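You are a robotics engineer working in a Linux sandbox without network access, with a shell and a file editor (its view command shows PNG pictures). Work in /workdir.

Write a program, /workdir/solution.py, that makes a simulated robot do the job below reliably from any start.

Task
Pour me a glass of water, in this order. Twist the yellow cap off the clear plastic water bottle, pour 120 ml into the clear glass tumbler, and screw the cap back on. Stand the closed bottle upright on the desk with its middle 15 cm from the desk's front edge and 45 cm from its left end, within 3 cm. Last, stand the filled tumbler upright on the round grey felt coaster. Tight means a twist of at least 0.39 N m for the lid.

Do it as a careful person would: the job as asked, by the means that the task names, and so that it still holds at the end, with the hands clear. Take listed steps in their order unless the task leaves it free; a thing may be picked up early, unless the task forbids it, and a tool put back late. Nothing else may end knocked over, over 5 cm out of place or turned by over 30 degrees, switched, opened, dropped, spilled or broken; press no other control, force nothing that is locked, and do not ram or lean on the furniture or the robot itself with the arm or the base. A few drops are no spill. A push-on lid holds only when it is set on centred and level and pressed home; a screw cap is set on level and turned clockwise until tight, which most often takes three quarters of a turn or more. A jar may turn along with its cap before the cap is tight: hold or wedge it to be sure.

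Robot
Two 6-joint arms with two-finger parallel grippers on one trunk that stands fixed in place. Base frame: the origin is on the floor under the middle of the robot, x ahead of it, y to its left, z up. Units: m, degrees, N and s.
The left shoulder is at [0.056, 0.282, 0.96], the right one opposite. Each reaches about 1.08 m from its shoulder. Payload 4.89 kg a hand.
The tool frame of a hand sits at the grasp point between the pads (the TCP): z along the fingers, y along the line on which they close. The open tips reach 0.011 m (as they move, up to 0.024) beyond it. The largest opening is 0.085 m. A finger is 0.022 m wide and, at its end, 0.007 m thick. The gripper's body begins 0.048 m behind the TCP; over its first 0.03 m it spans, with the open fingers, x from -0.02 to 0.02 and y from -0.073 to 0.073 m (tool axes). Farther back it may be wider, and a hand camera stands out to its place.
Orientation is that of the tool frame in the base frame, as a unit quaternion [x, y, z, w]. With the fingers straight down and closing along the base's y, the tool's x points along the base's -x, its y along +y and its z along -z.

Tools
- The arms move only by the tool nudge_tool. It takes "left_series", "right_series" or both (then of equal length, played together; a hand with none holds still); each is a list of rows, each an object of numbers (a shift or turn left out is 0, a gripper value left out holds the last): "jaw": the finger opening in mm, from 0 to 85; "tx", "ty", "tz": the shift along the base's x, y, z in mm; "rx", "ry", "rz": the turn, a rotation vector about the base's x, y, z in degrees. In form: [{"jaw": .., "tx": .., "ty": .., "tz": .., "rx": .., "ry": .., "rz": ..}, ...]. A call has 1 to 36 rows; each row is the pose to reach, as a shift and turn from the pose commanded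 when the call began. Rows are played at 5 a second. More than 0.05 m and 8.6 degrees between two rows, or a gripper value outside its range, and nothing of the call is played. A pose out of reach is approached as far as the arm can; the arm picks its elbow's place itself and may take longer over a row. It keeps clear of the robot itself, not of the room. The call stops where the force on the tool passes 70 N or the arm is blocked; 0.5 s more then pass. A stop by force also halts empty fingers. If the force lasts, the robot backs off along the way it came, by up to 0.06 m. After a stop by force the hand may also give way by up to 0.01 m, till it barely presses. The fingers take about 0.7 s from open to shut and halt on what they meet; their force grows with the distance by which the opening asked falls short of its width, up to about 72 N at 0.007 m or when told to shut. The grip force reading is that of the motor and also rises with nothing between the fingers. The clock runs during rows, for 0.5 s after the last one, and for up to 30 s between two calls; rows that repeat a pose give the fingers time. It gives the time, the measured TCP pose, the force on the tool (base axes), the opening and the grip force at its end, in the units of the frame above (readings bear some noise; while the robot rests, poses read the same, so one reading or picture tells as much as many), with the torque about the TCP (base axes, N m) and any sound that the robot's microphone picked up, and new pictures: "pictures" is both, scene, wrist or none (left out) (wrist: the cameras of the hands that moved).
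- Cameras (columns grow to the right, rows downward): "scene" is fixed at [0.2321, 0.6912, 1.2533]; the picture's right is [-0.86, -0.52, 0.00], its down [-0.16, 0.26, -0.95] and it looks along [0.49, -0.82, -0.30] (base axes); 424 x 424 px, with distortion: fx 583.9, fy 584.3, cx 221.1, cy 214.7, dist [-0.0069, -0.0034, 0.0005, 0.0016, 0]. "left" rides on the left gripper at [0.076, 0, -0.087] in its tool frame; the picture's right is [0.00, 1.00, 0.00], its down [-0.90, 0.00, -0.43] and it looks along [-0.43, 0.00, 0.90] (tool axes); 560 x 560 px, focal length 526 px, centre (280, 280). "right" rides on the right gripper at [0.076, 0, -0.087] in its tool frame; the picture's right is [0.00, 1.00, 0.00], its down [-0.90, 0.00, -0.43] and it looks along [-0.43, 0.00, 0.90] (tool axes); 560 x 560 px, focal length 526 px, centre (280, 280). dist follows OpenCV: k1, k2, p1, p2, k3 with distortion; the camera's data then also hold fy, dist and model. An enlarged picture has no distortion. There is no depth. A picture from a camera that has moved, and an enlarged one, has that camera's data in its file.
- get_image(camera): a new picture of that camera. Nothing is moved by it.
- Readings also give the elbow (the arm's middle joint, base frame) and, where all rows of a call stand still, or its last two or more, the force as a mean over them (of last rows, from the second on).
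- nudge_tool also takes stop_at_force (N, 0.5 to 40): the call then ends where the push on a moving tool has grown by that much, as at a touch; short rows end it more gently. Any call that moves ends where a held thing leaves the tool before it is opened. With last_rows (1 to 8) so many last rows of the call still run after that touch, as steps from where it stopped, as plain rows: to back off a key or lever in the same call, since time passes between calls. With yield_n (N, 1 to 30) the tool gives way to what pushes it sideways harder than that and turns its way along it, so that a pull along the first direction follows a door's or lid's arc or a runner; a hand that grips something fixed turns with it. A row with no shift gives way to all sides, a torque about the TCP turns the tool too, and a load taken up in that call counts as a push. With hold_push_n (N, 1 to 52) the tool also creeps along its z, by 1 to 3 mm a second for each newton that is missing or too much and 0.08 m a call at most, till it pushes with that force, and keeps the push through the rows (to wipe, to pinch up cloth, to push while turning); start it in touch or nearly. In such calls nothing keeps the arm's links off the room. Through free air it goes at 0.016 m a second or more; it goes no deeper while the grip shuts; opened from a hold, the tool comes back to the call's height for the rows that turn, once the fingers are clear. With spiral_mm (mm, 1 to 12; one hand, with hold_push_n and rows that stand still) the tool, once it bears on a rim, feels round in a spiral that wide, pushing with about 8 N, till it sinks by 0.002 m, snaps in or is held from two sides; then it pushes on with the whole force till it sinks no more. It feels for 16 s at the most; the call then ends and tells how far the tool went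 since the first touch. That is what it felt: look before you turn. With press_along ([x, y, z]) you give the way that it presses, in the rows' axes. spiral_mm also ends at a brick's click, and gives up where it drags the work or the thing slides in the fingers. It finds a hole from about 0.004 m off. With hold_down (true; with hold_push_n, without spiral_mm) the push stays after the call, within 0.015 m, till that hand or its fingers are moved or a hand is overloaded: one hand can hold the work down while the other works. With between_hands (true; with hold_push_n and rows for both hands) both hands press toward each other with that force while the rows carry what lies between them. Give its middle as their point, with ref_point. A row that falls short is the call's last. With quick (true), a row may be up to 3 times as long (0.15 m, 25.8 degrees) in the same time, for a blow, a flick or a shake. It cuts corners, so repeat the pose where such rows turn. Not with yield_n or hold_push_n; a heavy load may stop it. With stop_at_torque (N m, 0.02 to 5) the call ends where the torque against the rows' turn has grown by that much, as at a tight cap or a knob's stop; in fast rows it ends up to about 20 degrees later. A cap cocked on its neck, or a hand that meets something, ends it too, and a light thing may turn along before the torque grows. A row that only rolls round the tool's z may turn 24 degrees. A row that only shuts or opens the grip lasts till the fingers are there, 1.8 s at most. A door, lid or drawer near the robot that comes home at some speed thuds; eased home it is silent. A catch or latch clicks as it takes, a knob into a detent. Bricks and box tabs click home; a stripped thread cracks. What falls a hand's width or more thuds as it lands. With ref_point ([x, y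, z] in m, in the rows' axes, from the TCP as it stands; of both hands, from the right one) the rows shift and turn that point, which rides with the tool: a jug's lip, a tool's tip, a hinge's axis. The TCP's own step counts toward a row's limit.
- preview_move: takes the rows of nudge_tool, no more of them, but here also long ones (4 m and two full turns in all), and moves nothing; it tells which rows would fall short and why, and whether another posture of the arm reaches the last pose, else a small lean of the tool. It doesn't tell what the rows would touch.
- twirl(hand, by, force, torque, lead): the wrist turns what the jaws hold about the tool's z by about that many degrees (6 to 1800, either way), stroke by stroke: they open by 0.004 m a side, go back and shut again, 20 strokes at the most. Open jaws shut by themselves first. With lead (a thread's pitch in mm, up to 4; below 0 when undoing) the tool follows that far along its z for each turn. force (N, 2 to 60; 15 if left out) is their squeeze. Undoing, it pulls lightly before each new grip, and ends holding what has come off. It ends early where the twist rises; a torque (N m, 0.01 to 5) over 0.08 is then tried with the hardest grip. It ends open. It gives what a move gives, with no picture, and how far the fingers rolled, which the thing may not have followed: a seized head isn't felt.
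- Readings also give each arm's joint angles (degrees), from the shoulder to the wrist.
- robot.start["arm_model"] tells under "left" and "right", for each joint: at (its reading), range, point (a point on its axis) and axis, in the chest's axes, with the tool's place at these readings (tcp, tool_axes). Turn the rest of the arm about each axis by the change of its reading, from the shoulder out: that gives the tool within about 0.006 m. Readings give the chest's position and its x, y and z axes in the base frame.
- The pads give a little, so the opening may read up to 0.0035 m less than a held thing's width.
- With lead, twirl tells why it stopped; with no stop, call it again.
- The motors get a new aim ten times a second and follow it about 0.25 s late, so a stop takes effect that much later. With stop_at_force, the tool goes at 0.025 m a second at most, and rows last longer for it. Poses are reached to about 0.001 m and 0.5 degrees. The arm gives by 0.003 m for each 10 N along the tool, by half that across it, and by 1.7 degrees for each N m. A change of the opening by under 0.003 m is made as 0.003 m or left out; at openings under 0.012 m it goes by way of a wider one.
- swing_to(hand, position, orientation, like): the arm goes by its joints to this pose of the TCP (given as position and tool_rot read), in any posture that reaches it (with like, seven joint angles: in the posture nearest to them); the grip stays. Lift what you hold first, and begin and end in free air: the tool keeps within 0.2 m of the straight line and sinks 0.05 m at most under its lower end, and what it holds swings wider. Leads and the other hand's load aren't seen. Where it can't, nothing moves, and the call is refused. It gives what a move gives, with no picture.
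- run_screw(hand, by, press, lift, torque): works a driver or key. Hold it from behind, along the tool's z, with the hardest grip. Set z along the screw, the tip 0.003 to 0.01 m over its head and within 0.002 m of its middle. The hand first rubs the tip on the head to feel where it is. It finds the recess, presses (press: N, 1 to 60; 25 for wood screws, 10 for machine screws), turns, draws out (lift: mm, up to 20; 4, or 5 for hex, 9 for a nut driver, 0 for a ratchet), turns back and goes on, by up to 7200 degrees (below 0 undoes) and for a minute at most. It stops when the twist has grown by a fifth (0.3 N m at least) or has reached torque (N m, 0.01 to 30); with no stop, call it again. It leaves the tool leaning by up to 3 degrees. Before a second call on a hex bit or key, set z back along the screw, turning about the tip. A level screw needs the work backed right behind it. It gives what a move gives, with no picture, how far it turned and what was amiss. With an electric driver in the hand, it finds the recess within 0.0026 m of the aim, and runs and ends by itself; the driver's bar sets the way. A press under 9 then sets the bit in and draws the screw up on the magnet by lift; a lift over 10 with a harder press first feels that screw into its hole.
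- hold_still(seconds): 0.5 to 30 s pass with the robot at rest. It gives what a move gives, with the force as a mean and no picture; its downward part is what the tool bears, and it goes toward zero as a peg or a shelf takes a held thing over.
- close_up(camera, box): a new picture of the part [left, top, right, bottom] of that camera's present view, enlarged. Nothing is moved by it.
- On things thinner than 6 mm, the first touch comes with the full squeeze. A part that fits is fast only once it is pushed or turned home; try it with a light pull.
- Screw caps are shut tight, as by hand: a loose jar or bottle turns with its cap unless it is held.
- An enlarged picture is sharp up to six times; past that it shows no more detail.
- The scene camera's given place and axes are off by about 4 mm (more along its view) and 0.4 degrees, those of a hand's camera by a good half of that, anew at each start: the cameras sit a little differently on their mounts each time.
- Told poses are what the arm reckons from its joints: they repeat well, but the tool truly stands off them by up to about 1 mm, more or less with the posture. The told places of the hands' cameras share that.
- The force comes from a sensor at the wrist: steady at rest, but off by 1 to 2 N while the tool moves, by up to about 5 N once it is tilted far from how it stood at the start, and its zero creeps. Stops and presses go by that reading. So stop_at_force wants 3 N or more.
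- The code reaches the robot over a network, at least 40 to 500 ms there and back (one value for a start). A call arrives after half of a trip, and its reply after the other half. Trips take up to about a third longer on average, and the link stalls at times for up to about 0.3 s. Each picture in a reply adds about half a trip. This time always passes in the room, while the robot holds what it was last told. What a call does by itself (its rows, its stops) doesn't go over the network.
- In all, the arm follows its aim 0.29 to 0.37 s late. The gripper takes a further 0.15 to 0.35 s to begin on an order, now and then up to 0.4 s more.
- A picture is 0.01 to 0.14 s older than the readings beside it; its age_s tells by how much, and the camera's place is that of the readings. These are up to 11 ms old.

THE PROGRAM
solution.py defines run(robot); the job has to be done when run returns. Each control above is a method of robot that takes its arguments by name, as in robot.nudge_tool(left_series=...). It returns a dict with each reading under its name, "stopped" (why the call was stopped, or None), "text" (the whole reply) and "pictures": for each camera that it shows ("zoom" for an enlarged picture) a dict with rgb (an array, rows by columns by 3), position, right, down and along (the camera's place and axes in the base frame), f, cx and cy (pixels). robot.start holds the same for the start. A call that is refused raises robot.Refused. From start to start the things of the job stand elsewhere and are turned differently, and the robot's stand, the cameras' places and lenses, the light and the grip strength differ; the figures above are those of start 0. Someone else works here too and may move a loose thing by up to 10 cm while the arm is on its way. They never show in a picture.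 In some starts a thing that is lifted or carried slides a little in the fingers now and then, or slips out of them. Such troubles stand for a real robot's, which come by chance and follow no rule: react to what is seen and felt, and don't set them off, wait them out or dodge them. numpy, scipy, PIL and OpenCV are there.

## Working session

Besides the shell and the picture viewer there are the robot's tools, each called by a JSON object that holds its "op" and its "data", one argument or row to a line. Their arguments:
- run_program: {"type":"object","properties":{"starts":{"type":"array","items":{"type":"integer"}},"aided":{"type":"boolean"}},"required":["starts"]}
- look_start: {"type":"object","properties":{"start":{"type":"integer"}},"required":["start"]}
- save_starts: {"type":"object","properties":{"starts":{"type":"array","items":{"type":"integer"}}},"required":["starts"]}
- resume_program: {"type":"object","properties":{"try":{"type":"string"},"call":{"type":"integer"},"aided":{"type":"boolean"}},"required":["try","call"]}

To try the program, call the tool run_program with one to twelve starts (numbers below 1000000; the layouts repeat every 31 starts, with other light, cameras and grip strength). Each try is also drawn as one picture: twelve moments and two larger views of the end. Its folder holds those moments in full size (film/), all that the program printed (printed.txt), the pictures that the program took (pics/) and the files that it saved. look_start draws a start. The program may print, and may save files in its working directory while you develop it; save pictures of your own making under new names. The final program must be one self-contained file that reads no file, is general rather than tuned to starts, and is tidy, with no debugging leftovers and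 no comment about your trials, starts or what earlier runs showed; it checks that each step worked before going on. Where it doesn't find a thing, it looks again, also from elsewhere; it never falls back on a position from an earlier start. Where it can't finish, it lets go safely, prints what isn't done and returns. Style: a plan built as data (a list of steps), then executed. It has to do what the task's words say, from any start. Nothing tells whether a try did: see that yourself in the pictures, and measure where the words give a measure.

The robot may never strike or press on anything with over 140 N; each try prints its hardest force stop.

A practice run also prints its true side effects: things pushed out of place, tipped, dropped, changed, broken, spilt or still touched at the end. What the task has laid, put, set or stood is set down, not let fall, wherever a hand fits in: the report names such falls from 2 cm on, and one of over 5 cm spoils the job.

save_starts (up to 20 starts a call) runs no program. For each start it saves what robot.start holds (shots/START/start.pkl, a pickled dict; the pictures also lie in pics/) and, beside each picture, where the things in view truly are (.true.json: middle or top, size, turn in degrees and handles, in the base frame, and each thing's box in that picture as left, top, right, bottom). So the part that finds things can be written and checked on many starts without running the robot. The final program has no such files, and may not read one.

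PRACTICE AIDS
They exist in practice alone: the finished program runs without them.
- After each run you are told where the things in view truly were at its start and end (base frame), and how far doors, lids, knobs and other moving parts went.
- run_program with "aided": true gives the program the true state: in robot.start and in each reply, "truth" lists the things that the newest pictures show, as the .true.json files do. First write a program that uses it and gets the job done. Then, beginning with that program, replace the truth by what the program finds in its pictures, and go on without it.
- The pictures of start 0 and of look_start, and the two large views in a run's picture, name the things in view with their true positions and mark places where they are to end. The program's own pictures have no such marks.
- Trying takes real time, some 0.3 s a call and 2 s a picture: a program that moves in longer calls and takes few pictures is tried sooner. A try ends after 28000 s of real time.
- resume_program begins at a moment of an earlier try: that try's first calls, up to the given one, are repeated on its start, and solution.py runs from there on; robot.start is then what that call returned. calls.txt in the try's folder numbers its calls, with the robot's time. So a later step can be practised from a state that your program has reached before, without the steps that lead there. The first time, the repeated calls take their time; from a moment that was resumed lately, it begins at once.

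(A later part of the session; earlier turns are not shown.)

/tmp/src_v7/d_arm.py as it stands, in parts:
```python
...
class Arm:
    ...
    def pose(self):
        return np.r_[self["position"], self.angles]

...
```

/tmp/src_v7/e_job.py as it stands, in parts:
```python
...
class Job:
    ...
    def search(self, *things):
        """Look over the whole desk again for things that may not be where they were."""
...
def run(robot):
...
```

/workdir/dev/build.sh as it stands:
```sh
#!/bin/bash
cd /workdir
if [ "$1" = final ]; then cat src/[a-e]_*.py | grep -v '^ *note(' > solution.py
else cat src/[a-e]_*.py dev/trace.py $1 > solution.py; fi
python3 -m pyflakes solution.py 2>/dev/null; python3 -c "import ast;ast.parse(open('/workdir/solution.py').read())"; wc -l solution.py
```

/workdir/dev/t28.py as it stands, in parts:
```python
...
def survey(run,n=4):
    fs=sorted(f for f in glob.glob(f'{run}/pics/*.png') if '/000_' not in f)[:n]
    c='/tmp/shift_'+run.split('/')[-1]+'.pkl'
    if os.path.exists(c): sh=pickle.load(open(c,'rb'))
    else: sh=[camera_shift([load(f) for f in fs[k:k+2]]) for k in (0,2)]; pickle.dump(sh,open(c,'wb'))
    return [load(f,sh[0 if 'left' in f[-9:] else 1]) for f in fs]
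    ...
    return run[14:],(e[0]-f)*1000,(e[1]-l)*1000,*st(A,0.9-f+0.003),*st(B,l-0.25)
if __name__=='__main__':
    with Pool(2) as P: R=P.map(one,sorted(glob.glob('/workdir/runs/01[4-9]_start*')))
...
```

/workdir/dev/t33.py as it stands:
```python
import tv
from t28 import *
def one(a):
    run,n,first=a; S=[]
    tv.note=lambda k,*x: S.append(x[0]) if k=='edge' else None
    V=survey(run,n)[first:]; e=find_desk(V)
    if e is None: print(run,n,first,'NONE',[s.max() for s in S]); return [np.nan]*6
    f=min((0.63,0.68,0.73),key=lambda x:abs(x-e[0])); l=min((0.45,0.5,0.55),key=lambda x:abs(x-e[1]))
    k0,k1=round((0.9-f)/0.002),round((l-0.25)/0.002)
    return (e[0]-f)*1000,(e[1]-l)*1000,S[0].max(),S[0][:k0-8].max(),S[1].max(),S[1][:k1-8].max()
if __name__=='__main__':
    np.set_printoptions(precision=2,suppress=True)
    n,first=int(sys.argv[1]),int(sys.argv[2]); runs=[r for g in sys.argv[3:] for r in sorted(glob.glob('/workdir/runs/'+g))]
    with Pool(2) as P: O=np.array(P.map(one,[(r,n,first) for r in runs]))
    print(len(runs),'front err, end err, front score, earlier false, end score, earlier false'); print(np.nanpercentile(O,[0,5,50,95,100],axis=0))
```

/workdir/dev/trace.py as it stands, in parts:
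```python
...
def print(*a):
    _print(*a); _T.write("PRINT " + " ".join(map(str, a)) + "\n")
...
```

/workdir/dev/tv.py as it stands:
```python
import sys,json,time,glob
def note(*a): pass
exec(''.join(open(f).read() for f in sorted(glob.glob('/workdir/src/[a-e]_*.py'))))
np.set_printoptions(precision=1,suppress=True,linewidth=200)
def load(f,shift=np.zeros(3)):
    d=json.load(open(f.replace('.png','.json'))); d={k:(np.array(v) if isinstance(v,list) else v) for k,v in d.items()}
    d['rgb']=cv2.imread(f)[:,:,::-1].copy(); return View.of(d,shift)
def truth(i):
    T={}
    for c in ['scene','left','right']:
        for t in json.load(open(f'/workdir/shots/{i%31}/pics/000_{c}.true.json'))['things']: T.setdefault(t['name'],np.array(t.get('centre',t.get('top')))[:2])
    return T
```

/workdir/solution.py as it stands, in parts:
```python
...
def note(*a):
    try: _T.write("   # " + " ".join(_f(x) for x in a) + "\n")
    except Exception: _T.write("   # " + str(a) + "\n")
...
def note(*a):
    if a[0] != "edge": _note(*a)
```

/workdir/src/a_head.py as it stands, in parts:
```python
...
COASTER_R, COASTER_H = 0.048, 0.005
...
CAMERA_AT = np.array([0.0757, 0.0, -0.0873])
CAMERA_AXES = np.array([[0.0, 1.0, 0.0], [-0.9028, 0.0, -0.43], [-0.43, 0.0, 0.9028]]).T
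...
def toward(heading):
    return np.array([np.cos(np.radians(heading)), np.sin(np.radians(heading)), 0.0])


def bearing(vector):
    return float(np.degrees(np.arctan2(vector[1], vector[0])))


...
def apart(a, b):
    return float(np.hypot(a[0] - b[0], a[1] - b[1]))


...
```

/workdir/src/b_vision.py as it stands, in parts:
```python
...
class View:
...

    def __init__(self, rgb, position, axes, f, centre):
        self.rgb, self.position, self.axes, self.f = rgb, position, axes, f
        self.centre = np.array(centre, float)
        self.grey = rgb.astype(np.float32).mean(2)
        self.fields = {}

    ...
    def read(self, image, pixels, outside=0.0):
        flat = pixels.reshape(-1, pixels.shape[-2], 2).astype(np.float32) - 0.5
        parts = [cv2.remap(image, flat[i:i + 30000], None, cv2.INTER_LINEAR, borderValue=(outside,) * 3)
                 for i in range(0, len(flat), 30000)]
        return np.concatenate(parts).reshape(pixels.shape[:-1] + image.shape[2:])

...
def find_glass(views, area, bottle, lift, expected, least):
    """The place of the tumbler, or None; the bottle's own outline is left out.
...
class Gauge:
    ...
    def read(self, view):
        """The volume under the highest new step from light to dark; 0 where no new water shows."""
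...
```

{"op": "run_program", "data": {
  "starts": [400,401,402,403,404,405,406,407,408,409,410,411],
  "aided": true
}}

```text
start 400: the program ran to its end; ended at 41 s after 24 calls; force stops 0; side effects: none; picture: runs/025_start400/film.png
truly, at the start (base frame, m): water bottle middle [0.899, 0.253, 0.856], turned -87.0 degrees; tumbler middle [0.898, -0.097, 0.796], turned -101.0 degrees; grey felt coaster middle [0.805, -0.317, 0.752], turned 20.0 degrees; lid middle [0.899, 0.253, 0.96], turned -87.0 degrees
truly, at the end (base frame, m): water bottle middle [0.899, 0.253, 0.856], turned -87.0 degrees; tumbler middle [0.898, -0.097, 0.796], turned -101.0 degrees; grey felt coaster middle [0.805, -0.317, 0.752], turned 20.0 degrees; lid middle [0.899, 0.253, 0.96], turned -87.0 degrees
Done.

start 401: the program ran to its end; ended at 39 s after 24 calls; force stops 0; side effects: none; picture: runs/025_start401/film.png
truly, at the start (base frame, m): water bottle middle [0.861, 0.002, 0.856], turned -23.0 degrees; tumbler middle [0.884, -0.246, 0.796], turned 94.0 degrees; grey felt coaster middle [0.864, -0.111, 0.752], turned -6.0 degrees; lid middle [0.861, 0.002, 0.96], turned -23.0 degrees
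truly, at the end (base frame, m): water bottle middle [0.861, 0.002, 0.856], turned -23.0 degrees; tumbler middle [0.884, -0.246, 0.796], turned 94.0 degrees; grey felt coaster middle [0.864, -0.111, 0.752], turned -6.0 degrees
Done.

start 402: the program ran to its end; ended at 45 s after 24 calls; force stops 0; side effects: none; picture: runs/025_start402/film.png
truly, at the start (base frame, m): water bottle middle [0.784, 0.045, 0.856], turned 151.0 degrees; tumbler middle [1.007, -0.028, 0.796], turned 176.0 degrees; desk front strip top [0.81, -0.6, 0.75], turned -90.0 degrees; grey felt coaster middle [0.867, -0.321, 0.752], turned 143.0 degrees; lid middle [0.784, 0.045, 0.96], turned 151.0 degrees
truly, at the end (base frame, m): water bottle middle [0.784, 0.045, 0.856], turned 151.0 degrees; tumbler middle [1.007, -0.028, 0.796], turned 176.0 degrees; desk front strip top [0.81, -0.6, 0.75], turned -90.0 degrees; grey felt coaster middle [0.867, -0.321, 0.752], turned 143.0 degrees; lid middle [0.784, 0.045, 0.96], turned 151.0 degrees
Done.

start 403: the program ran to its end; ended at 44 s after 24 calls; force stops 0; side effects: none; picture: runs/025_start403/film.png
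truly, at the start (base frame, m): water bottle middle [0.716, 0.21, 0.856], turned -105.0 degrees; tumbler middle [0.838, -0.045, 0.796], turned 95.0 degrees; desk front strip top [0.81, -0.55, 0.75], turned -90.0 degrees; grey felt coaster middle [0.885, -0.181, 0.752], turned 83.0 degrees; lid middle [0.716, 0.21, 0.96], turned -105.0 degrees
truly, at the end (base frame, m): water bottle middle [0.716, 0.21, 0.856], turned -105.0 degrees; tumbler middle [0.838, -0.045, 0.796], turned 95.0 degrees; desk front strip top [0.81, -0.55, 0.75], turned -90.0 degrees; grey felt coaster middle [0.885, -0.181, 0.752], turned 83.0 degrees; lid middle [0.716, 0.21, 0.96], turned -105.0 degrees
Done.

start 404: the program ran to its end; ended at 40 s after 24 calls; force stops 0; side effects: none; picture: runs/025_start404/film.png
truly, at the start (base frame, m): water bottle middle [0.867, 0.39, 0.856], turned -143.0 degrees; tumbler middle [0.826, -0.051, 0.796], turned 0.0 degrees; desk front strip top [0.81, -0.6, 0.75], turned -90.0 degrees; grey felt coaster middle [0.792, -0.345, 0.752], turned -142.0 degrees; lid middle [0.867, 0.39, 0.96], turned -143.0 degrees
truly, at the end (base frame, m): water bottle middle [0.867, 0.39, 0.856], turned -143.0 degrees; tumbler middle [0.826, -0.051, 0.796], turned 0.0 degrees; desk front strip top [0.81, -0.6, 0.75], turned -90.0 degrees; grey felt coaster middle [0.792, -0.345, 0.752], turned -142.0 degrees; lid middle [0.867, 0.39, 0.96], turned -143.0 degrees
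Done.

start 405: the program ran to its end; ended at 49 s after 24 calls; force stops 0; side effects: none; picture: runs/025_start405/film.png
truly, at the start (base frame, m): water bottle middle [0.89, 0.121, 0.856], turned -27.0 degrees; tumbler middle [0.872, -0.116, 0.796], turned 109.0 degrees; grey felt coaster middle [0.68, -0.202, 0.752], turned -91.0 degrees; lid middle [0.89, 0.121, 0.96], turned -27.0 degrees
truly, at the end (base frame, m): water bottle middle [0.89, 0.121, 0.856], turned -27.0 degrees; tumbler middle [0.872, -0.116, 0.796], turned 109.0 degrees; grey felt coaster middle [0.68, -0.202, 0.752], turned -91.0 degrees
Done.

start 406: the program ran to its end; ended at 41 s after 24 calls; force stops 0; side effects: none; picture: runs/025_start406/film.png
truly, at the start (base frame, m): water bottle middle [0.842, 0.023, 0.856], turned 67.0 degrees; tumbler middle [0.917, -0.133, 0.796], turned -106.0 degrees; desk front strip top [0.81, -0.65, 0.75], turned -90.0 degrees; grey felt coaster middle [0.84, -0.288, 0.752], turned 93.0 degrees; lid middle [0.842, 0.023, 0.96], turned 67.0 degrees
truly, at the end (base frame, m): water bottle middle [0.842, 0.023, 0.856], turned 67.0 degrees; tumbler middle [0.917, -0.133, 0.796], turned -106.0 degrees; grey felt coaster middle [0.84, -0.288, 0.752], turned 93.0 degrees
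Done.

start 407: the program ran to its end; ended at 39 s after 24 calls; force stops 0; side effects: none; picture: runs/025_start407/film.png
truly, at the start (base frame, m): water bottle middle [0.943, -0.068, 0.856], turned -126.0 degrees; tumbler middle [0.855, -0.221, 0.796], turned 103.0 degrees; desk front strip top [0.76, -0.65, 0.75], turned -90.0 degrees; grey felt coaster middle [0.733, -0.345, 0.752], turned 84.0 degrees
truly, at the end (base frame, m): water bottle middle [0.943, -0.068, 0.856], turned -126.0 degrees; tumbler middle [0.855, -0.221, 0.796], turned 103.0 degrees; desk front strip top [0.76, -0.65, 0.75], turned -90.0 degrees; grey felt coaster middle [0.733, -0.345, 0.752], turned 84.0 degrees
Done.

start 408: the program ran to its end; ended at 47 s after 24 calls; force stops 0; side effects: none; picture: runs/025_start408/film.png
truly, at the start (base frame, m): water bottle middle [0.81, 0.089, 0.856], turned -11.0 degrees; tumbler middle [0.814, -0.084, 0.796], turned -81.0 degrees; desk front strip top [0.81, -0.55, 0.75], turned -90.0 degrees; grey felt coaster middle [0.84, -0.326, 0.752], turned 99.0 degrees; lid middle [0.81, 0.089, 0.96], turned -11.0 degrees
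truly, at the end (base frame, m): water bottle middle [0.81, 0.089, 0.856], turned -11.0 degrees; tumbler middle [0.814, -0.084, 0.796], turned -81.0 degrees; desk front strip top [0.81, -0.55, 0.75], turned -90.0 degrees; grey felt coaster middle [0.84, -0.326, 0.752], turned 99.0 degrees; lid middle [0.81, 0.089, 0.96], turned -11.0 degrees
Done.

start 409: the program ran to its end; ended at 40 s after 24 calls; force stops 0; side effects: none; picture: runs/025_start409/film.png
truly, at the start (base frame, m): water bottle middle [0.865, 0.095, 0.856], turned -91.0 degrees; tumbler middle [0.787, -0.071, 0.796], turned 111.0 degrees; desk front strip top [0.76, -0.55, 0.75], turned -90.0 degrees; grey felt coaster middle [0.677, -0.178, 0.752], turned -7.0 degrees
truly, at the end (base frame, m): water bottle middle [0.865, 0.095, 0.856], turned -91.0 degrees; tumbler middle [0.787, -0.071, 0.796], turned 111.0 degrees; desk front strip top [0.76, -0.55, 0.75], turned -90.0 degrees; grey felt coaster middle [0.677, -0.178, 0.752], turned -7.0 degrees
Done.

start 410: the program ran to its end; ended at 44 s after 24 calls; force stops 0; side effects: none; picture: runs/025_start410/film.png
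truly, at the start (base frame, m): water bottle middle [0.79, 0.343, 0.856], turned 85.0 degrees; tumbler middle [0.941, -0.11, 0.796], turned -166.0 degrees; grey felt coaster middle [0.79, -0.126, 0.752], turned -179.0 degrees; lid middle [0.79, 0.343, 0.96], turned 85.0 degrees
truly, at the end (base frame, m): water bottle middle [0.79, 0.343, 0.856], turned 85.0 degrees; tumbler middle [0.941, -0.11, 0.796], turned -166.0 degrees; grey felt coaster middle [0.79, -0.126, 0.752], turned -179.0 degrees; lid middle [0.79, 0.343, 0.96], turned 85.0 degrees
Done.

start 411: the program ran to its end; ended at 45 s after 24 calls; force stops 0; side effects: none; picture: runs/025_start411/film.png
truly, at the start (base frame, m): water bottle middle [0.907, 0.213, 0.856], turned 100.0 degrees; tumbler middle [0.832, -0.148, 0.796], turned 42.0 degrees; grey felt coaster middle [0.861, -0.297, 0.752], turned 113.0 degrees; lid middle [0.907, 0.213, 0.96], turned 100.0 degrees
truly, at the end (base frame, m): water bottle middle [0.907, 0.213, 0.856], turned 100.0 degrees; tumbler middle [0.832, -0.148, 0.796], turned 42.0 degrees; grey felt coaster middle [0.861, -0.297, 0.752], turned 113.0 degrees
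Done.
```

{"op": "run_program", "data": {
  "starts": [412,413,414,415,416,417,418,419,420,421,422,423],
  "aided": true
}}

```text
start 412: the program ran to its end; ended at 38 s after 24 calls; force stops 0; side effects: none; picture: runs/026_start412/film.png
truly, at the start (base frame, m): water bottle middle [0.767, 0.193, 0.856], turned -170.0 degrees; tumbler middle [0.904, -0.194, 0.796], turned -178.0 degrees; grey felt coaster middle [0.732, -0.126, 0.752], turned 51.0 degrees; lid middle [0.767, 0.193, 0.96], turned -170.0 degrees
truly, at the end (base frame, m): water bottle middle [0.767, 0.193, 0.856], turned -170.0 degrees; tumbler middle [0.904, -0.194, 0.796], turned -178.0 degrees; grey felt coaster middle [0.732, -0.126, 0.752], turned 51.0 degrees; lid middle [0.767, 0.193, 0.96], turned -170.0 degrees
Done.

start 413: the program ran to its end; ended at 38 s after 24 calls; force stops 0; side effects: none; picture: runs/026_start413/film.png
truly, at the start (base frame, m): water bottle middle [0.872, 0.304, 0.856], turned -14.0 degrees; tumbler middle [0.941, -0.125, 0.796], turned 34.0 degrees; desk front strip top [0.81, -0.6, 0.75], turned -90.0 degrees; grey felt coaster middle [0.731, -0.088, 0.752], turned -177.0 degrees; lid middle [0.872, 0.304, 0.96], turned -14.0 degrees
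truly, at the end (base frame, m): water bottle middle [0.872, 0.304, 0.856], turned -14.0 degrees; tumbler middle [0.941, -0.125, 0.796], turned 34.0 degrees; desk front strip top [0.81, -0.6, 0.75], turned -90.0 degrees; grey felt coaster middle [0.731, -0.088, 0.752], turned -177.0 degrees; lid middle [0.872, 0.304, 0.96], turned -14.0 degrees
Done.

start 414: the program ran to its end; ended at 40 s after 24 calls; force stops 0; side effects: none; picture: runs/026_start414/film.png
truly, at the start (base frame, m): water bottle middle [0.793, 0.22, 0.856], turned 160.0 degrees; tumbler middle [0.873, -0.072, 0.796], turned 155.0 degrees; grey felt coaster middle [0.737, -0.227, 0.752], turned 96.0 degrees; lid middle [0.793, 0.22, 0.96], turned 160.0 degrees
truly, at the end (base frame, m): water bottle middle [0.793, 0.22, 0.856], turned 160.0 degrees; tumbler middle [0.873, -0.072, 0.796], turned 155.0 degrees; grey felt coaster middle [0.737, -0.227, 0.752], turned 96.0 degrees; lid middle [0.793, 0.22, 0.96], turned 160.0 degrees
Done.

start 415: the program ran to its end; ended at 49 s after 24 calls; force stops 0; side effects: none; picture: runs/026_start415/film.png
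truly, at the start (base frame, m): water bottle middle [0.843, 0.052, 0.856], turned 52.0 degrees; tumbler middle [0.932, -0.227, 0.796], turned 51.0 degrees; desk front strip top [0.81, -0.65, 0.75], turned -90.0 degrees; grey felt coaster middle [0.788, -0.384, 0.752], turned 26.0 degrees; lid middle [0.843, 0.052, 0.96], turned 52.0 degrees
truly, at the end (base frame, m): water bottle middle [0.843, 0.052, 0.856], turned 52.0 degrees; tumbler middle [0.932, -0.227, 0.796], turned 51.0 degrees; desk front strip top [0.81, -0.65, 0.75], turned -90.0 degrees; grey felt coaster middle [0.788, -0.384, 0.752], turned 26.0 degrees
Done.

start 416: the program ran to its end; ended at 43 s after 24 calls; force stops 0; side effects: none; picture: runs/026_start416/film.png
truly, at the start (base frame, m): water bottle middle [0.849, -0.021, 0.856], turned -1.0 degrees; tumbler middle [0.727, -0.048, 0.796], turned -63.0 degrees; desk front strip top [0.76, -0.6, 0.75], turned -90.0 degrees; grey felt coaster middle [0.805, -0.324, 0.752], turned -50.0 degrees
truly, at the end (base frame, m): water bottle middle [0.849, -0.021, 0.856], turned -1.0 degrees; tumbler middle [0.727, -0.048, 0.796], turned -63.0 degrees; desk front strip top [0.76, -0.6, 0.75], turned -90.0 degrees; grey felt coaster middle [0.805, -0.324, 0.752], turned -50.0 degrees
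Done.

start 417: the program ran to its end; ended at 48 s after 24 calls; force stops 0; side effects: none; picture: runs/026_start417/film.png
truly, at the start (base frame, m): water bottle middle [0.964, 0.229, 0.856], turned 95.0 degrees; tumbler middle [0.89, -0.104, 0.796], turned -143.0 degrees; desk front strip top [0.81, -0.6, 0.75], turned -90.0 degrees; grey felt coaster middle [0.765, -0.173, 0.752], turned -174.0 degrees; lid middle [0.964, 0.229, 0.96], turned 95.0 degrees
truly, at the end (base frame, m): water bottle middle [0.964, 0.229, 0.856], turned 95.0 degrees; tumbler middle [0.89, -0.104, 0.796], turned -143.0 degrees; desk front strip top [0.81, -0.6, 0.75], turned -90.0 degrees; grey felt coaster middle [0.765, -0.173, 0.752], turned -174.0 degrees
Done.

start 418: the program ran to its end; ended at 41 s after 24 calls; force stops 0; side effects: none; picture: runs/026_start418/film.png
truly, at the start (base frame, m): water bottle middle [0.791, 0.306, 0.856], turned 84.0 degrees; tumbler middle [0.99, -0.029, 0.796], turned 3.0 degrees; grey felt coaster middle [0.738, -0.287, 0.752], turned 30.0 degrees; lid middle [0.791, 0.306, 0.96], turned 84.0 degrees
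truly, at the end (base frame, m): water bottle middle [0.791, 0.306, 0.856], turned 84.0 degrees; tumbler middle [0.99, -0.029, 0.796], turned 3.0 degrees; desk front strip top [0.76, -0.6, 0.75], turned -90.0 degrees; grey felt coaster middle [0.738, -0.287, 0.752], turned 30.0 degrees; lid middle [0.791, 0.306, 0.96], turned 84.0 degrees
Done.

start 419: the program ran to its end; ended at 39 s after 24 calls; force stops 0; side effects: none; picture: runs/026_start419/film.png
truly, at the start (base frame, m): water bottle middle [0.84, 0.21, 0.856], turned 162.0 degrees; tumbler middle [0.899, -0.168, 0.796], turned -168.0 degrees; desk front strip top [0.76, -0.65, 0.75], turned -90.0 degrees; grey felt coaster middle [0.683, -0.201, 0.752], turned -85.0 degrees; lid middle [0.84, 0.21, 0.96], turned 162.0 degrees
truly, at the end (base frame, m): water bottle middle [0.84, 0.21, 0.856], turned 162.0 degrees; tumbler middle [0.899, -0.168, 0.796], turned -168.0 degrees; desk front strip top [0.76, -0.65, 0.75], turned -90.0 degrees; grey felt coaster middle [0.683, -0.201, 0.752], turned -85.0 degrees; lid middle [0.84, 0.21, 0.96], turned 162.0 degrees
Done.

start 420: the program ran to its end; ended at 39 s after 24 calls; force stops 0; side effects: none; picture: runs/026_start420/film.png
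truly, at the start (base frame, m): water bottle middle [0.729, 0.085, 0.856], turned 36.0 degrees; tumbler middle [0.888, 0.164, 0.796], turned 89.0 degrees; desk front strip top [0.81, -0.6, 0.75], turned -90.0 degrees; grey felt coaster middle [0.742, -0.207, 0.752], turned -82.0 degrees; lid middle [0.729, 0.085, 0.96], turned 36.0 degrees
truly, at the end (base frame, m): water bottle middle [0.729, 0.085, 0.856], turned 36.0 degrees; tumbler middle [0.888, 0.164, 0.796], turned 89.0 degrees; desk front strip top [0.81, -0.6, 0.75], turned -90.0 degrees; grey felt coaster middle [0.742, -0.207, 0.752], turned -82.0 degrees; lid middle [0.729, 0.085, 0.96], turned 36.0 degrees
Done.

start 421: the program ran to its end; ended at 45 s after 24 calls; force stops 0; side effects: none; picture: runs/026_start421/film.png
truly, at the start (base frame, m): water bottle middle [0.68, 0.177, 0.856], turned -57.0 degrees; tumbler middle [0.882, -0.221, 0.796], turned 101.0 degrees; grey felt coaster middle [0.667, -0.272, 0.752], turned -87.0 degrees; lid middle [0.68, 0.177, 0.96], turned -57.0 degrees
truly, at the end (base frame, m): water bottle middle [0.68, 0.177, 0.856], turned -57.0 degrees; tumbler middle [0.882, -0.221, 0.796], turned 101.0 degrees; grey felt coaster middle [0.667, -0.272, 0.752], turned -87.0 degrees; lid middle [0.68, 0.177, 0.96], turned -57.0 degrees
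Done.

start 422: the program ran to its end; ended at 36 s after 24 calls; force stops 0; side effects: none; picture: runs/026_start422/film.png
truly, at the start (base frame, m): water bottle middle [0.92, 0.067, 0.856], turned 23.0 degrees; tumbler middle [0.947, -0.065, 0.796], turned -92.0 degrees; grey felt coaster middle [0.729, -0.405, 0.752], turned 54.0 degrees; lid middle [0.92, 0.067, 0.96], turned 23.0 degrees
truly, at the end (base frame, m): water bottle middle [0.92, 0.067, 0.856], turned 23.0 degrees; tumbler middle [0.947, -0.065, 0.796], turned -92.0 degrees; desk front strip top [0.81, -0.65, 0.75], turned -90.0 degrees; grey felt coaster middle [0.729, -0.405, 0.752], turned 54.0 degrees
Done.

start 423: the program ran to its end; ended at 40 s after 24 calls; force stops 0; side effects: none; picture: runs/026_start423/film.png
truly, at the start (base frame, m): water bottle middle [0.798, 0.168, 0.856], turned 90.0 degrees; tumbler middle [0.856, -0.093, 0.796], turned 13.0 degrees; grey felt coaster middle [0.896, -0.218, 0.752], turned 92.0 degrees; lid middle [0.798, 0.168, 0.96], turned 90.0 degrees
truly, at the end (base frame, m): water bottle middle [0.798, 0.168, 0.856], turned 90.0 degrees; tumbler middle [0.856, -0.093, 0.796], turned 13.0 degrees; desk front strip top [0.81, -0.65, 0.75], turned -90.0 degrees; grey felt coaster middle [0.896, -0.218, 0.752], turned 92.0 degrees; lid middle [0.798, 0.168, 0.96], turned 90.0 degrees
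Done.
```

{"op": "run_program", "data": {
  "starts": [424,425,426,427,428,429,430,309,201],
  "aided": true
}}

```text
start 424: the program ran to its end; ended at 42 s after 24 calls; force stops 0; side effects: none; picture: runs/027_start424/film.png
truly, at the start (base frame, m): water bottle middle [0.805, 0.132, 0.856], turned 55.0 degrees; tumbler middle [0.945, -0.163, 0.796], turned -110.0 degrees; desk front strip top [0.81, -0.6, 0.75], turned -90.0 degrees; grey felt coaster middle [0.786, -0.195, 0.752], turned -132.0 degrees; lid middle [0.805, 0.132, 0.96], turned 55.0 degrees
truly, at the end (base frame, m): water bottle middle [0.805, 0.132, 0.856], turned 55.0 degrees; tumbler middle [0.945, -0.163, 0.796], turned -110.0 degrees; desk front strip top [0.81, -0.6, 0.75], turned -90.0 degrees; grey felt coaster middle [0.786, -0.195, 0.752], turned -132.0 degrees; lid middle [0.805, 0.132, 0.96], turned 55.0 degrees
Done.

start 425: the program ran to its end; ended at 46 s after 24 calls; force stops 0; side effects: none; picture: runs/027_start425/film.png
truly, at the start (base frame, m): water bottle middle [0.673, 0.186, 0.856], turned 172.0 degrees; tumbler middle [0.88, -0.093, 0.796], turned -56.0 degrees; grey felt coaster middle [0.71, -0.081, 0.752], turned 166.0 degrees; lid middle [0.673, 0.186, 0.96], turned 171.0 degrees
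truly, at the end (base frame, m): water bottle middle [0.673, 0.186, 0.856], turned 172.0 degrees; tumbler middle [0.88, -0.093, 0.796], turned -56.0 degrees; desk front strip top [0.76, -0.6, 0.75], turned -90.0 degrees; grey felt coaster middle [0.71, -0.081, 0.752], turned 166.0 degrees; lid middle [0.673, 0.186, 0.96], turned 171.0 degrees
Done.

start 426: the program ran to its end; ended at 39 s after 24 calls; force stops 0; side effects: none; picture: runs/027_start426/film.png
truly, at the start (base frame, m): water bottle middle [0.835, 0.352, 0.856], turned 170.0 degrees; tumbler middle [0.869, 0.037, 0.796], turned -179.0 degrees; grey felt coaster middle [0.85, -0.149, 0.752], turned 58.0 degrees; lid middle [0.835, 0.352, 0.96], turned 170.0 degrees
truly, at the end (base frame, m): water bottle middle [0.835, 0.352, 0.856], turned 170.0 degrees; tumbler middle [0.869, 0.037, 0.796], turned -179.0 degrees; desk front strip top [0.76, -0.55, 0.75], turned -90.0 degrees; grey felt coaster middle [0.85, -0.149, 0.752], turned 58.0 degrees; lid middle [0.835, 0.352, 0.96], turned 170.0 degrees
Done.

start 427: the program ran to its end; ended at 41 s after 24 calls; force stops 0; side effects: none; picture: runs/027_start427/film.png
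truly, at the start (base frame, m): water bottle middle [0.725, 0.148, 0.856], turned 49.0 degrees; tumbler middle [0.946, 0.218, 0.796], turned -77.0 degrees; desk front strip top [0.81, -0.55, 0.75], turned -90.0 degrees; grey felt coaster middle [0.735, -0.217, 0.752], turned 50.0 degrees; lid middle [0.725, 0.148, 0.96], turned 49.0 degrees
truly, at the end (base frame, m): water bottle middle [0.725, 0.148, 0.856], turned 49.0 degrees; tumbler middle [0.946, 0.218, 0.796], turned -77.0 degrees; desk front strip top [0.81, -0.55, 0.75], turned -90.0 degrees; grey felt coaster middle [0.735, -0.217, 0.752], turned 50.0 degrees; lid middle [0.725, 0.148, 0.96], turned 49.0 degrees
Done.

start 428: the program ran to its end; ended at 46 s after 24 calls; force stops 0; side effects: none; picture: runs/027_start428/film.png
truly, at the start (base frame, m): water bottle middle [0.839, 0.124, 0.856], turned -88.0 degrees; tumbler middle [0.864, -0.005, 0.796], turned -19.0 degrees; desk front strip top [0.81, -0.55, 0.75], turned -90.0 degrees; grey felt coaster middle [0.75, -0.259, 0.752], turned -106.0 degrees; lid middle [0.839, 0.124, 0.96], turned -88.0 degrees
truly, at the end (base frame, m): water bottle middle [0.839, 0.124, 0.856], turned -88.0 degrees; tumbler middle [0.864, -0.005, 0.796], turned -19.0 degrees; grey felt coaster middle [0.75, -0.259, 0.752], turned -106.0 degrees; lid middle [0.839, 0.124, 0.96], turned -88.0 degrees
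Done.

start 429: the program ran to its end; ended at 47 s after 24 calls; force stops 0; side effects: none; picture: runs/027_start429/film.png
truly, at the start (base frame, m): water bottle middle [0.924, 0.234, 0.856], turned -156.0 degrees; tumbler middle [0.874, 0.018, 0.796], turned 90.0 degrees; desk front strip top [0.76, -0.6, 0.75], turned -90.0 degrees; grey felt coaster middle [0.756, -0.183, 0.752], turned 3.0 degrees; lid middle [0.924, 0.234, 0.96], turned -156.0 degrees
truly, at the end (base frame, m): water bottle middle [0.924, 0.234, 0.856], turned -156.0 degrees; tumbler middle [0.874, 0.018, 0.796], turned 90.0 degrees; desk front strip top [0.76, -0.6, 0.75], turned -90.0 degrees; grey felt coaster middle [0.756, -0.183, 0.752], turned 3.0 degrees
Done.

start 430: the program ran to its end; ended at 38 s after 24 calls; force stops 0; side effects: none; picture: runs/027_start430/film.png
truly, at the start (base frame, m): water bottle middle [0.915, 0.338, 0.856], turned 27.0 degrees; tumbler middle [0.965, -0.178, 0.796], turned 91.0 degrees; grey felt coaster middle [0.807, -0.3, 0.752], turned 144.0 degrees
truly, at the end (base frame, m): water bottle middle [0.915, 0.338, 0.856], turned 27.0 degrees; tumbler middle [0.965, -0.178, 0.796], turned 91.0 degrees; grey felt coaster middle [0.807, -0.3, 0.752], turned 144.0 degrees
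Done.

start 309: the program ran to its end; ended at 39 s after 24 calls; force stops 0; side effects: none; picture: runs/027_start309/film.png
truly, at the start (base frame, m): water bottle middle [0.784, 0.045, 0.856], turned 151.0 degrees; tumbler middle [1.007, -0.028, 0.796], turned 176.0 degrees; grey felt coaster middle [0.867, -0.321, 0.752], turned 143.0 degrees; lid middle [0.784, 0.045, 0.96], turned 151.0 degrees
truly, at the end (base frame, m): water bottle middle [0.784, 0.045, 0.856], turned 151.0 degrees; tumbler middle [1.007, -0.028, 0.796], turned 176.0 degrees; grey felt coaster middle [0.867, -0.321, 0.752], turned 143.0 degrees; lid middle [0.784, 0.045, 0.96], turned 151.0 degrees
Done.

start 201: the program ran to its end; ended at 37 s after 24 calls; force stops 0; side effects: none; picture: runs/027_start201/film.png
truly, at the start (base frame, m): water bottle middle [0.791, 0.306, 0.856], turned 84.0 degrees; tumbler middle [0.99, -0.029, 0.796], turned 3.0 degrees; desk front strip top [0.76, -0.6, 0.75], turned -90.0 degrees; grey felt coaster middle [0.738, -0.287, 0.752], turned 30.0 degrees; lid middle [0.791, 0.306, 0.96], turned 84.0 degrees
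truly, at the end (base frame, m): water bottle middle [0.791, 0.306, 0.856], turned 84.0 degrees; tumbler middle [0.99, -0.029, 0.796], turned 3.0 degrees; desk front strip top [0.76, -0.6, 0.75], turned -90.0 degrees; grey felt coaster middle [0.738, -0.287, 0.752], turned 30.0 degrees; lid middle [0.791, 0.306, 0.96], turned 84.0 degrees
Done.
```

```bash
cd /workdir/dev; python3 t33.py 8 0 '02[5-7]_*'; python3 t33.py 4 0 '02[5-7]_*'; cat > t34.py <<'E'
import re,glob,numpy as np
vec=lambda s:np.array([float(x) for x in s.replace(',',' ').split()])
R=[]
for t in sorted(glob.glob('/workdir/runs/02[5-7]_*/trace.txt')):
    s=open(t).read(); T={n:vec(re.search(r'T '+k+r' \[(.*?)\]',s)[1])[:2] for n,k in (('bottle','water bottle'),('tumbler','tumbler'),('coaster','grey felt coaster'))}
    g=re.findall(r'# glass \((.*?)\) (\S+)',s); e=lambda n:np.linalg.norm(vec(re.findall(r'# found '+n+r' \((.*?)\)',s)[-1])-T[n])*1000
    R.append([e('bottle'),e('coaster'),np.linalg.norm(vec(g[0][0])[:2]-T['tumbler'])*1000,float(g[0][1]),e('tumbler'),float(g[1][1])])
    if R[-1][3]<0.38 or R[-1][5]<0.4: print(t[14:26],np.round(R[-1],2))
np.set_printoptions(precision=2,suppress=True); print('bottle mm, coaster mm, glass r1 mm, score, glass r2 mm, score'); print(np.percentile(R,[0,10,50,90,100],axis=0))
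E
python3 t34.py
```

```text
33 front err, end err, front score, earlier false, end score, earlier false
[[-1.   -2.    0.82  0.16  0.78  0.15]
 [-1.   -2.    0.83  0.19  0.8   0.16]
 [ 3.    0.    0.87  0.23  0.82  0.24]
 [ 3.    0.    0.92  0.26  0.86  0.41]
 [ 5.    2.    0.93  0.27  0.86  0.48]]
33 front err, end err, front score, earlier false, end score, earlier false
[[-3.   -4.    0.73  0.14  0.78  0.14]
 [-1.   -2.    0.78  0.16  0.78  0.15]
 [ 1.   -2.    0.82  0.2   0.81  0.23]
 [ 3.    0.8   0.9   0.24  0.85  0.39]
 [ 3.    2.    0.91  0.27  0.86  0.43]]
025_start401 [0.81 1.   1.8  0.38 1.8  0.38]
025_start402 [0.61 1.41 2.06 0.38 0.5  0.44]
025_start403 [4.73 2.24 3.54 0.38 3.5  0.41]
025_start404 [1.26 2.24 2.06 0.35 1.58 0.36]
026_start414 [4.44 1.41 1.12 0.37 1.12 0.45]
026_start418 [3.52 2.   6.04 0.33 1.8  0.46]
026_start420 [2.7  1.41 5.52 0.35 5.   0.42]
026_start421 [1.72 3.   4.03 0.36 4.   0.37]
026_start422 [2.16 2.24 4.92 0.36 2.06 0.4 ]
027_start201 [2.4  3.16 1.58 0.31 2.12 0.42]
027_start309 [1.56 3.16 2.24 0.33 0.71 0.46]
027_start428 [1.14 2.24 1.   0.39 1.41 0.4 ]
027_start430 [2.82 1.41 2.24 0.34 3.54 0.37]
bottle mm, coaster mm, glass r1 mm, score, glass r2 mm, score
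[[0.61 0.   0.   0.31 0.   0.36]
 [0.85 1.   1.12 0.34 0.71 0.39]
 [2.3  2.24 2.24 0.4  1.8  0.46]
 [3.78 3.16 4.03 0.49 3.81 0.51]
 [4.73 5.   6.04 0.6  5.   0.6 ]]
```

```bash
cd /workdir/dev; cat > t35.py <<'E'
import re,glob,numpy as np
vec=lambda s:np.array([float(x) for x in s.replace(',',' ').split()])
rows={}
for t in sorted(glob.glob('/workdir/runs/01[5-8]_*/trace.txt')+glob.glob('/workdir/runs/020_*/trace.txt')):
    L=open(t).read().split('\n'); pose=None; last=None; looks=0
    for i,l in enumerate(L):
        m=re.search(r'^\d+ t=.* ([lr]) n=.*p=\[(.*?)\] j6=(\S+) w=(\S+)',l)
        if m: pose=(m[1],vec(m[2]),float(m[4]))
        m=re.search(r'# glass \((.*?)\) (\S+)',l)
        if m:
            f=vec(m[1]); key=(pose[0],round(pose[1][2]-0.75,2) if pose[2]>0.05 else 'watch')
            d=np.linalg.norm(f[:2]-last)*1000 if last is not None else -1
            rows.setdefault(key,[]).append((float(m[2]),d,t[14:26])); last=f[:2]
for k,v in sorted(rows.items(),key=str):
    s=sorted(v); print(k,len(v),'median %.2f'%np.median([x[0] for x in v]),[(round(a,2),round(d),n) for a,d,n in s[:4]])
E
python3 t35.py
```

```text
('l', np.float64(0.07)) 1 median 0.58 [(0.58, 3, '018_start117')]
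('l', np.float64(0.15)) 1 median 0.48 [(0.48, 2, '018_start117')]
('l', np.float64(0.31)) 1 median 0.46 [(0.46, 2, '018_start117')]
('r', 'watch') 63 median 0.45 [(0.34, 1, '015_start25/'), (0.35, 1, '015_start25/'), (0.36, 0, '015_start25/'), (0.37, 2, '018_start115')]
('r', np.float64(0.07)) 112 median 0.41 [(0.2, 92, '015_start27/'), (0.21, 8, '017_start100'), (0.22, 7, '017_start100'), (0.24, 7, '017_start100')]
('r', np.float64(0.15)) 154 median 0.50 [(0.35, 137, '016_start29/'), (0.37, 129, '018_start115'), (0.37, 110, '017_start102'), (0.4, 154, '017_start101')]
('r', np.float64(0.31)) 105 median 0.46 [(0.34, 3, '017_start102'), (0.39, 4, '016_start29/'), (0.4, 1, '017_start102'), (0.4, 4, '016_start25/')]
('r', np.float64(0.4)) 89 median 0.41 [(0.24, 25, '018_start112'), (0.29, -1, '015_start25/'), (0.29, -1, '015_start30/'), (0.29, -1, '015_start15/')]
```

```bash
cd /workdir/dev; cat > t36.py <<'E'
import tv
from t28 import *
def one(run):
    survey(run); sh=pickle.load(open('/tmp/shift_'+run.split('/')[-1]+'.pkl','rb'))[1]; out=[]; S=[]
    tv.note=lambda k,*x: S.append(x) if k=='glass' else None
    for f in sorted(glob.glob(run+'/pics/*_right.json')):
        d=json.load(open(f)); A=np.column_stack([d[k] for k in ('right','down','along')])@CAMERA_AXES.T; p=np.array(d['position'])-A@CAMERA_AT
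        dip=np.degrees(np.arcsin(-A[2,2]))
        if abs(dip-42)<2 and abs(p[2]-0.82)<0.004:
            e=p[:2]+0.075*toward(bearing(A[:,2]))[:2]; v=load(f.replace('.json','.png'),sh); best=None
            for lift in (0,COASTER_H):
                find_glass([v],(e[0]-.12,e[0]+.12,e[1]-.12,e[1]+.12),(0,0),lift,e,0.29)
                if best is None or S[-1][1]>best[1]: best=S[-1]
            out.append((best[1],apart(best[0],e)*1000,f[14:]))
    return out
if __name__=='__main__':
    runs=[r for g in ('01[6-9]_*','024_*') for r in sorted(glob.glob('/workdir/runs/'+g))]
    with Pool(2) as P: O=sorted(x for o in P.map(one,runs) for x in o)
    print(len(O),np.percentile([o[0] for o in O],[0,5,25,50,100])*100)
    for o in O[:12]: print('%.2f %.1f %s'%o)
E
time python3 t36.py
```

```text
118 [31.7 38.2 41.3 45.2 57.2]
0.32 73.5 019_start209/pics/028_right.json
0.32 72.0 019_start209/pics/025_right.json
0.37 0.5 018_start112/pics/026_right.json
0.37 2.5 018_start115/pics/241_right.json
0.38 0.0 024_start305/pics/024_right.json
0.38 1.4 017_start109/pics/216_right.json
0.38 2.1 019_start206/pics/231_right.json
0.38 1.8 024_start302/pics/222_right.json
0.39 1.1 024_start300/pics/222_right.json
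0.39 1.1 016_start21/pics/224_right.json
0.39 41.1 018_start115/pics/027_right.json
0.39 2.2 016_start25/pics/024_right.json/workdir/dev/t36.py:8: RuntimeWarning: invalid value encountered in arcsin
  dip=np.degrees(np.arcsin(-A[2,2]))
/workdir/dev/t36.py:8: RuntimeWarning: invalid value encountered in arcsin
  dip=np.degrees(np.arcsin(-A[2,2]))

real	0m15.362s
user	0m26.618s
sys	0m2.176s
```

```bash
cd /workdir; dev/build.sh; (cd dev; python3 mock.py 15 30 17 | grep -c Done); dev/build.sh final; cp solution.py /tmp/final_v8.py; rm -rf /tmp/src_v8; cp -r src /tmp/src_v8; awk 'length>120{print FNR}' solution.py; grep -c "note(" solution.py; md5sum solution.py
```

```text
1473 solution.py
3
1410 solution.py
0
438cbfcc22fc661549276e0595d23385  solution.py
```

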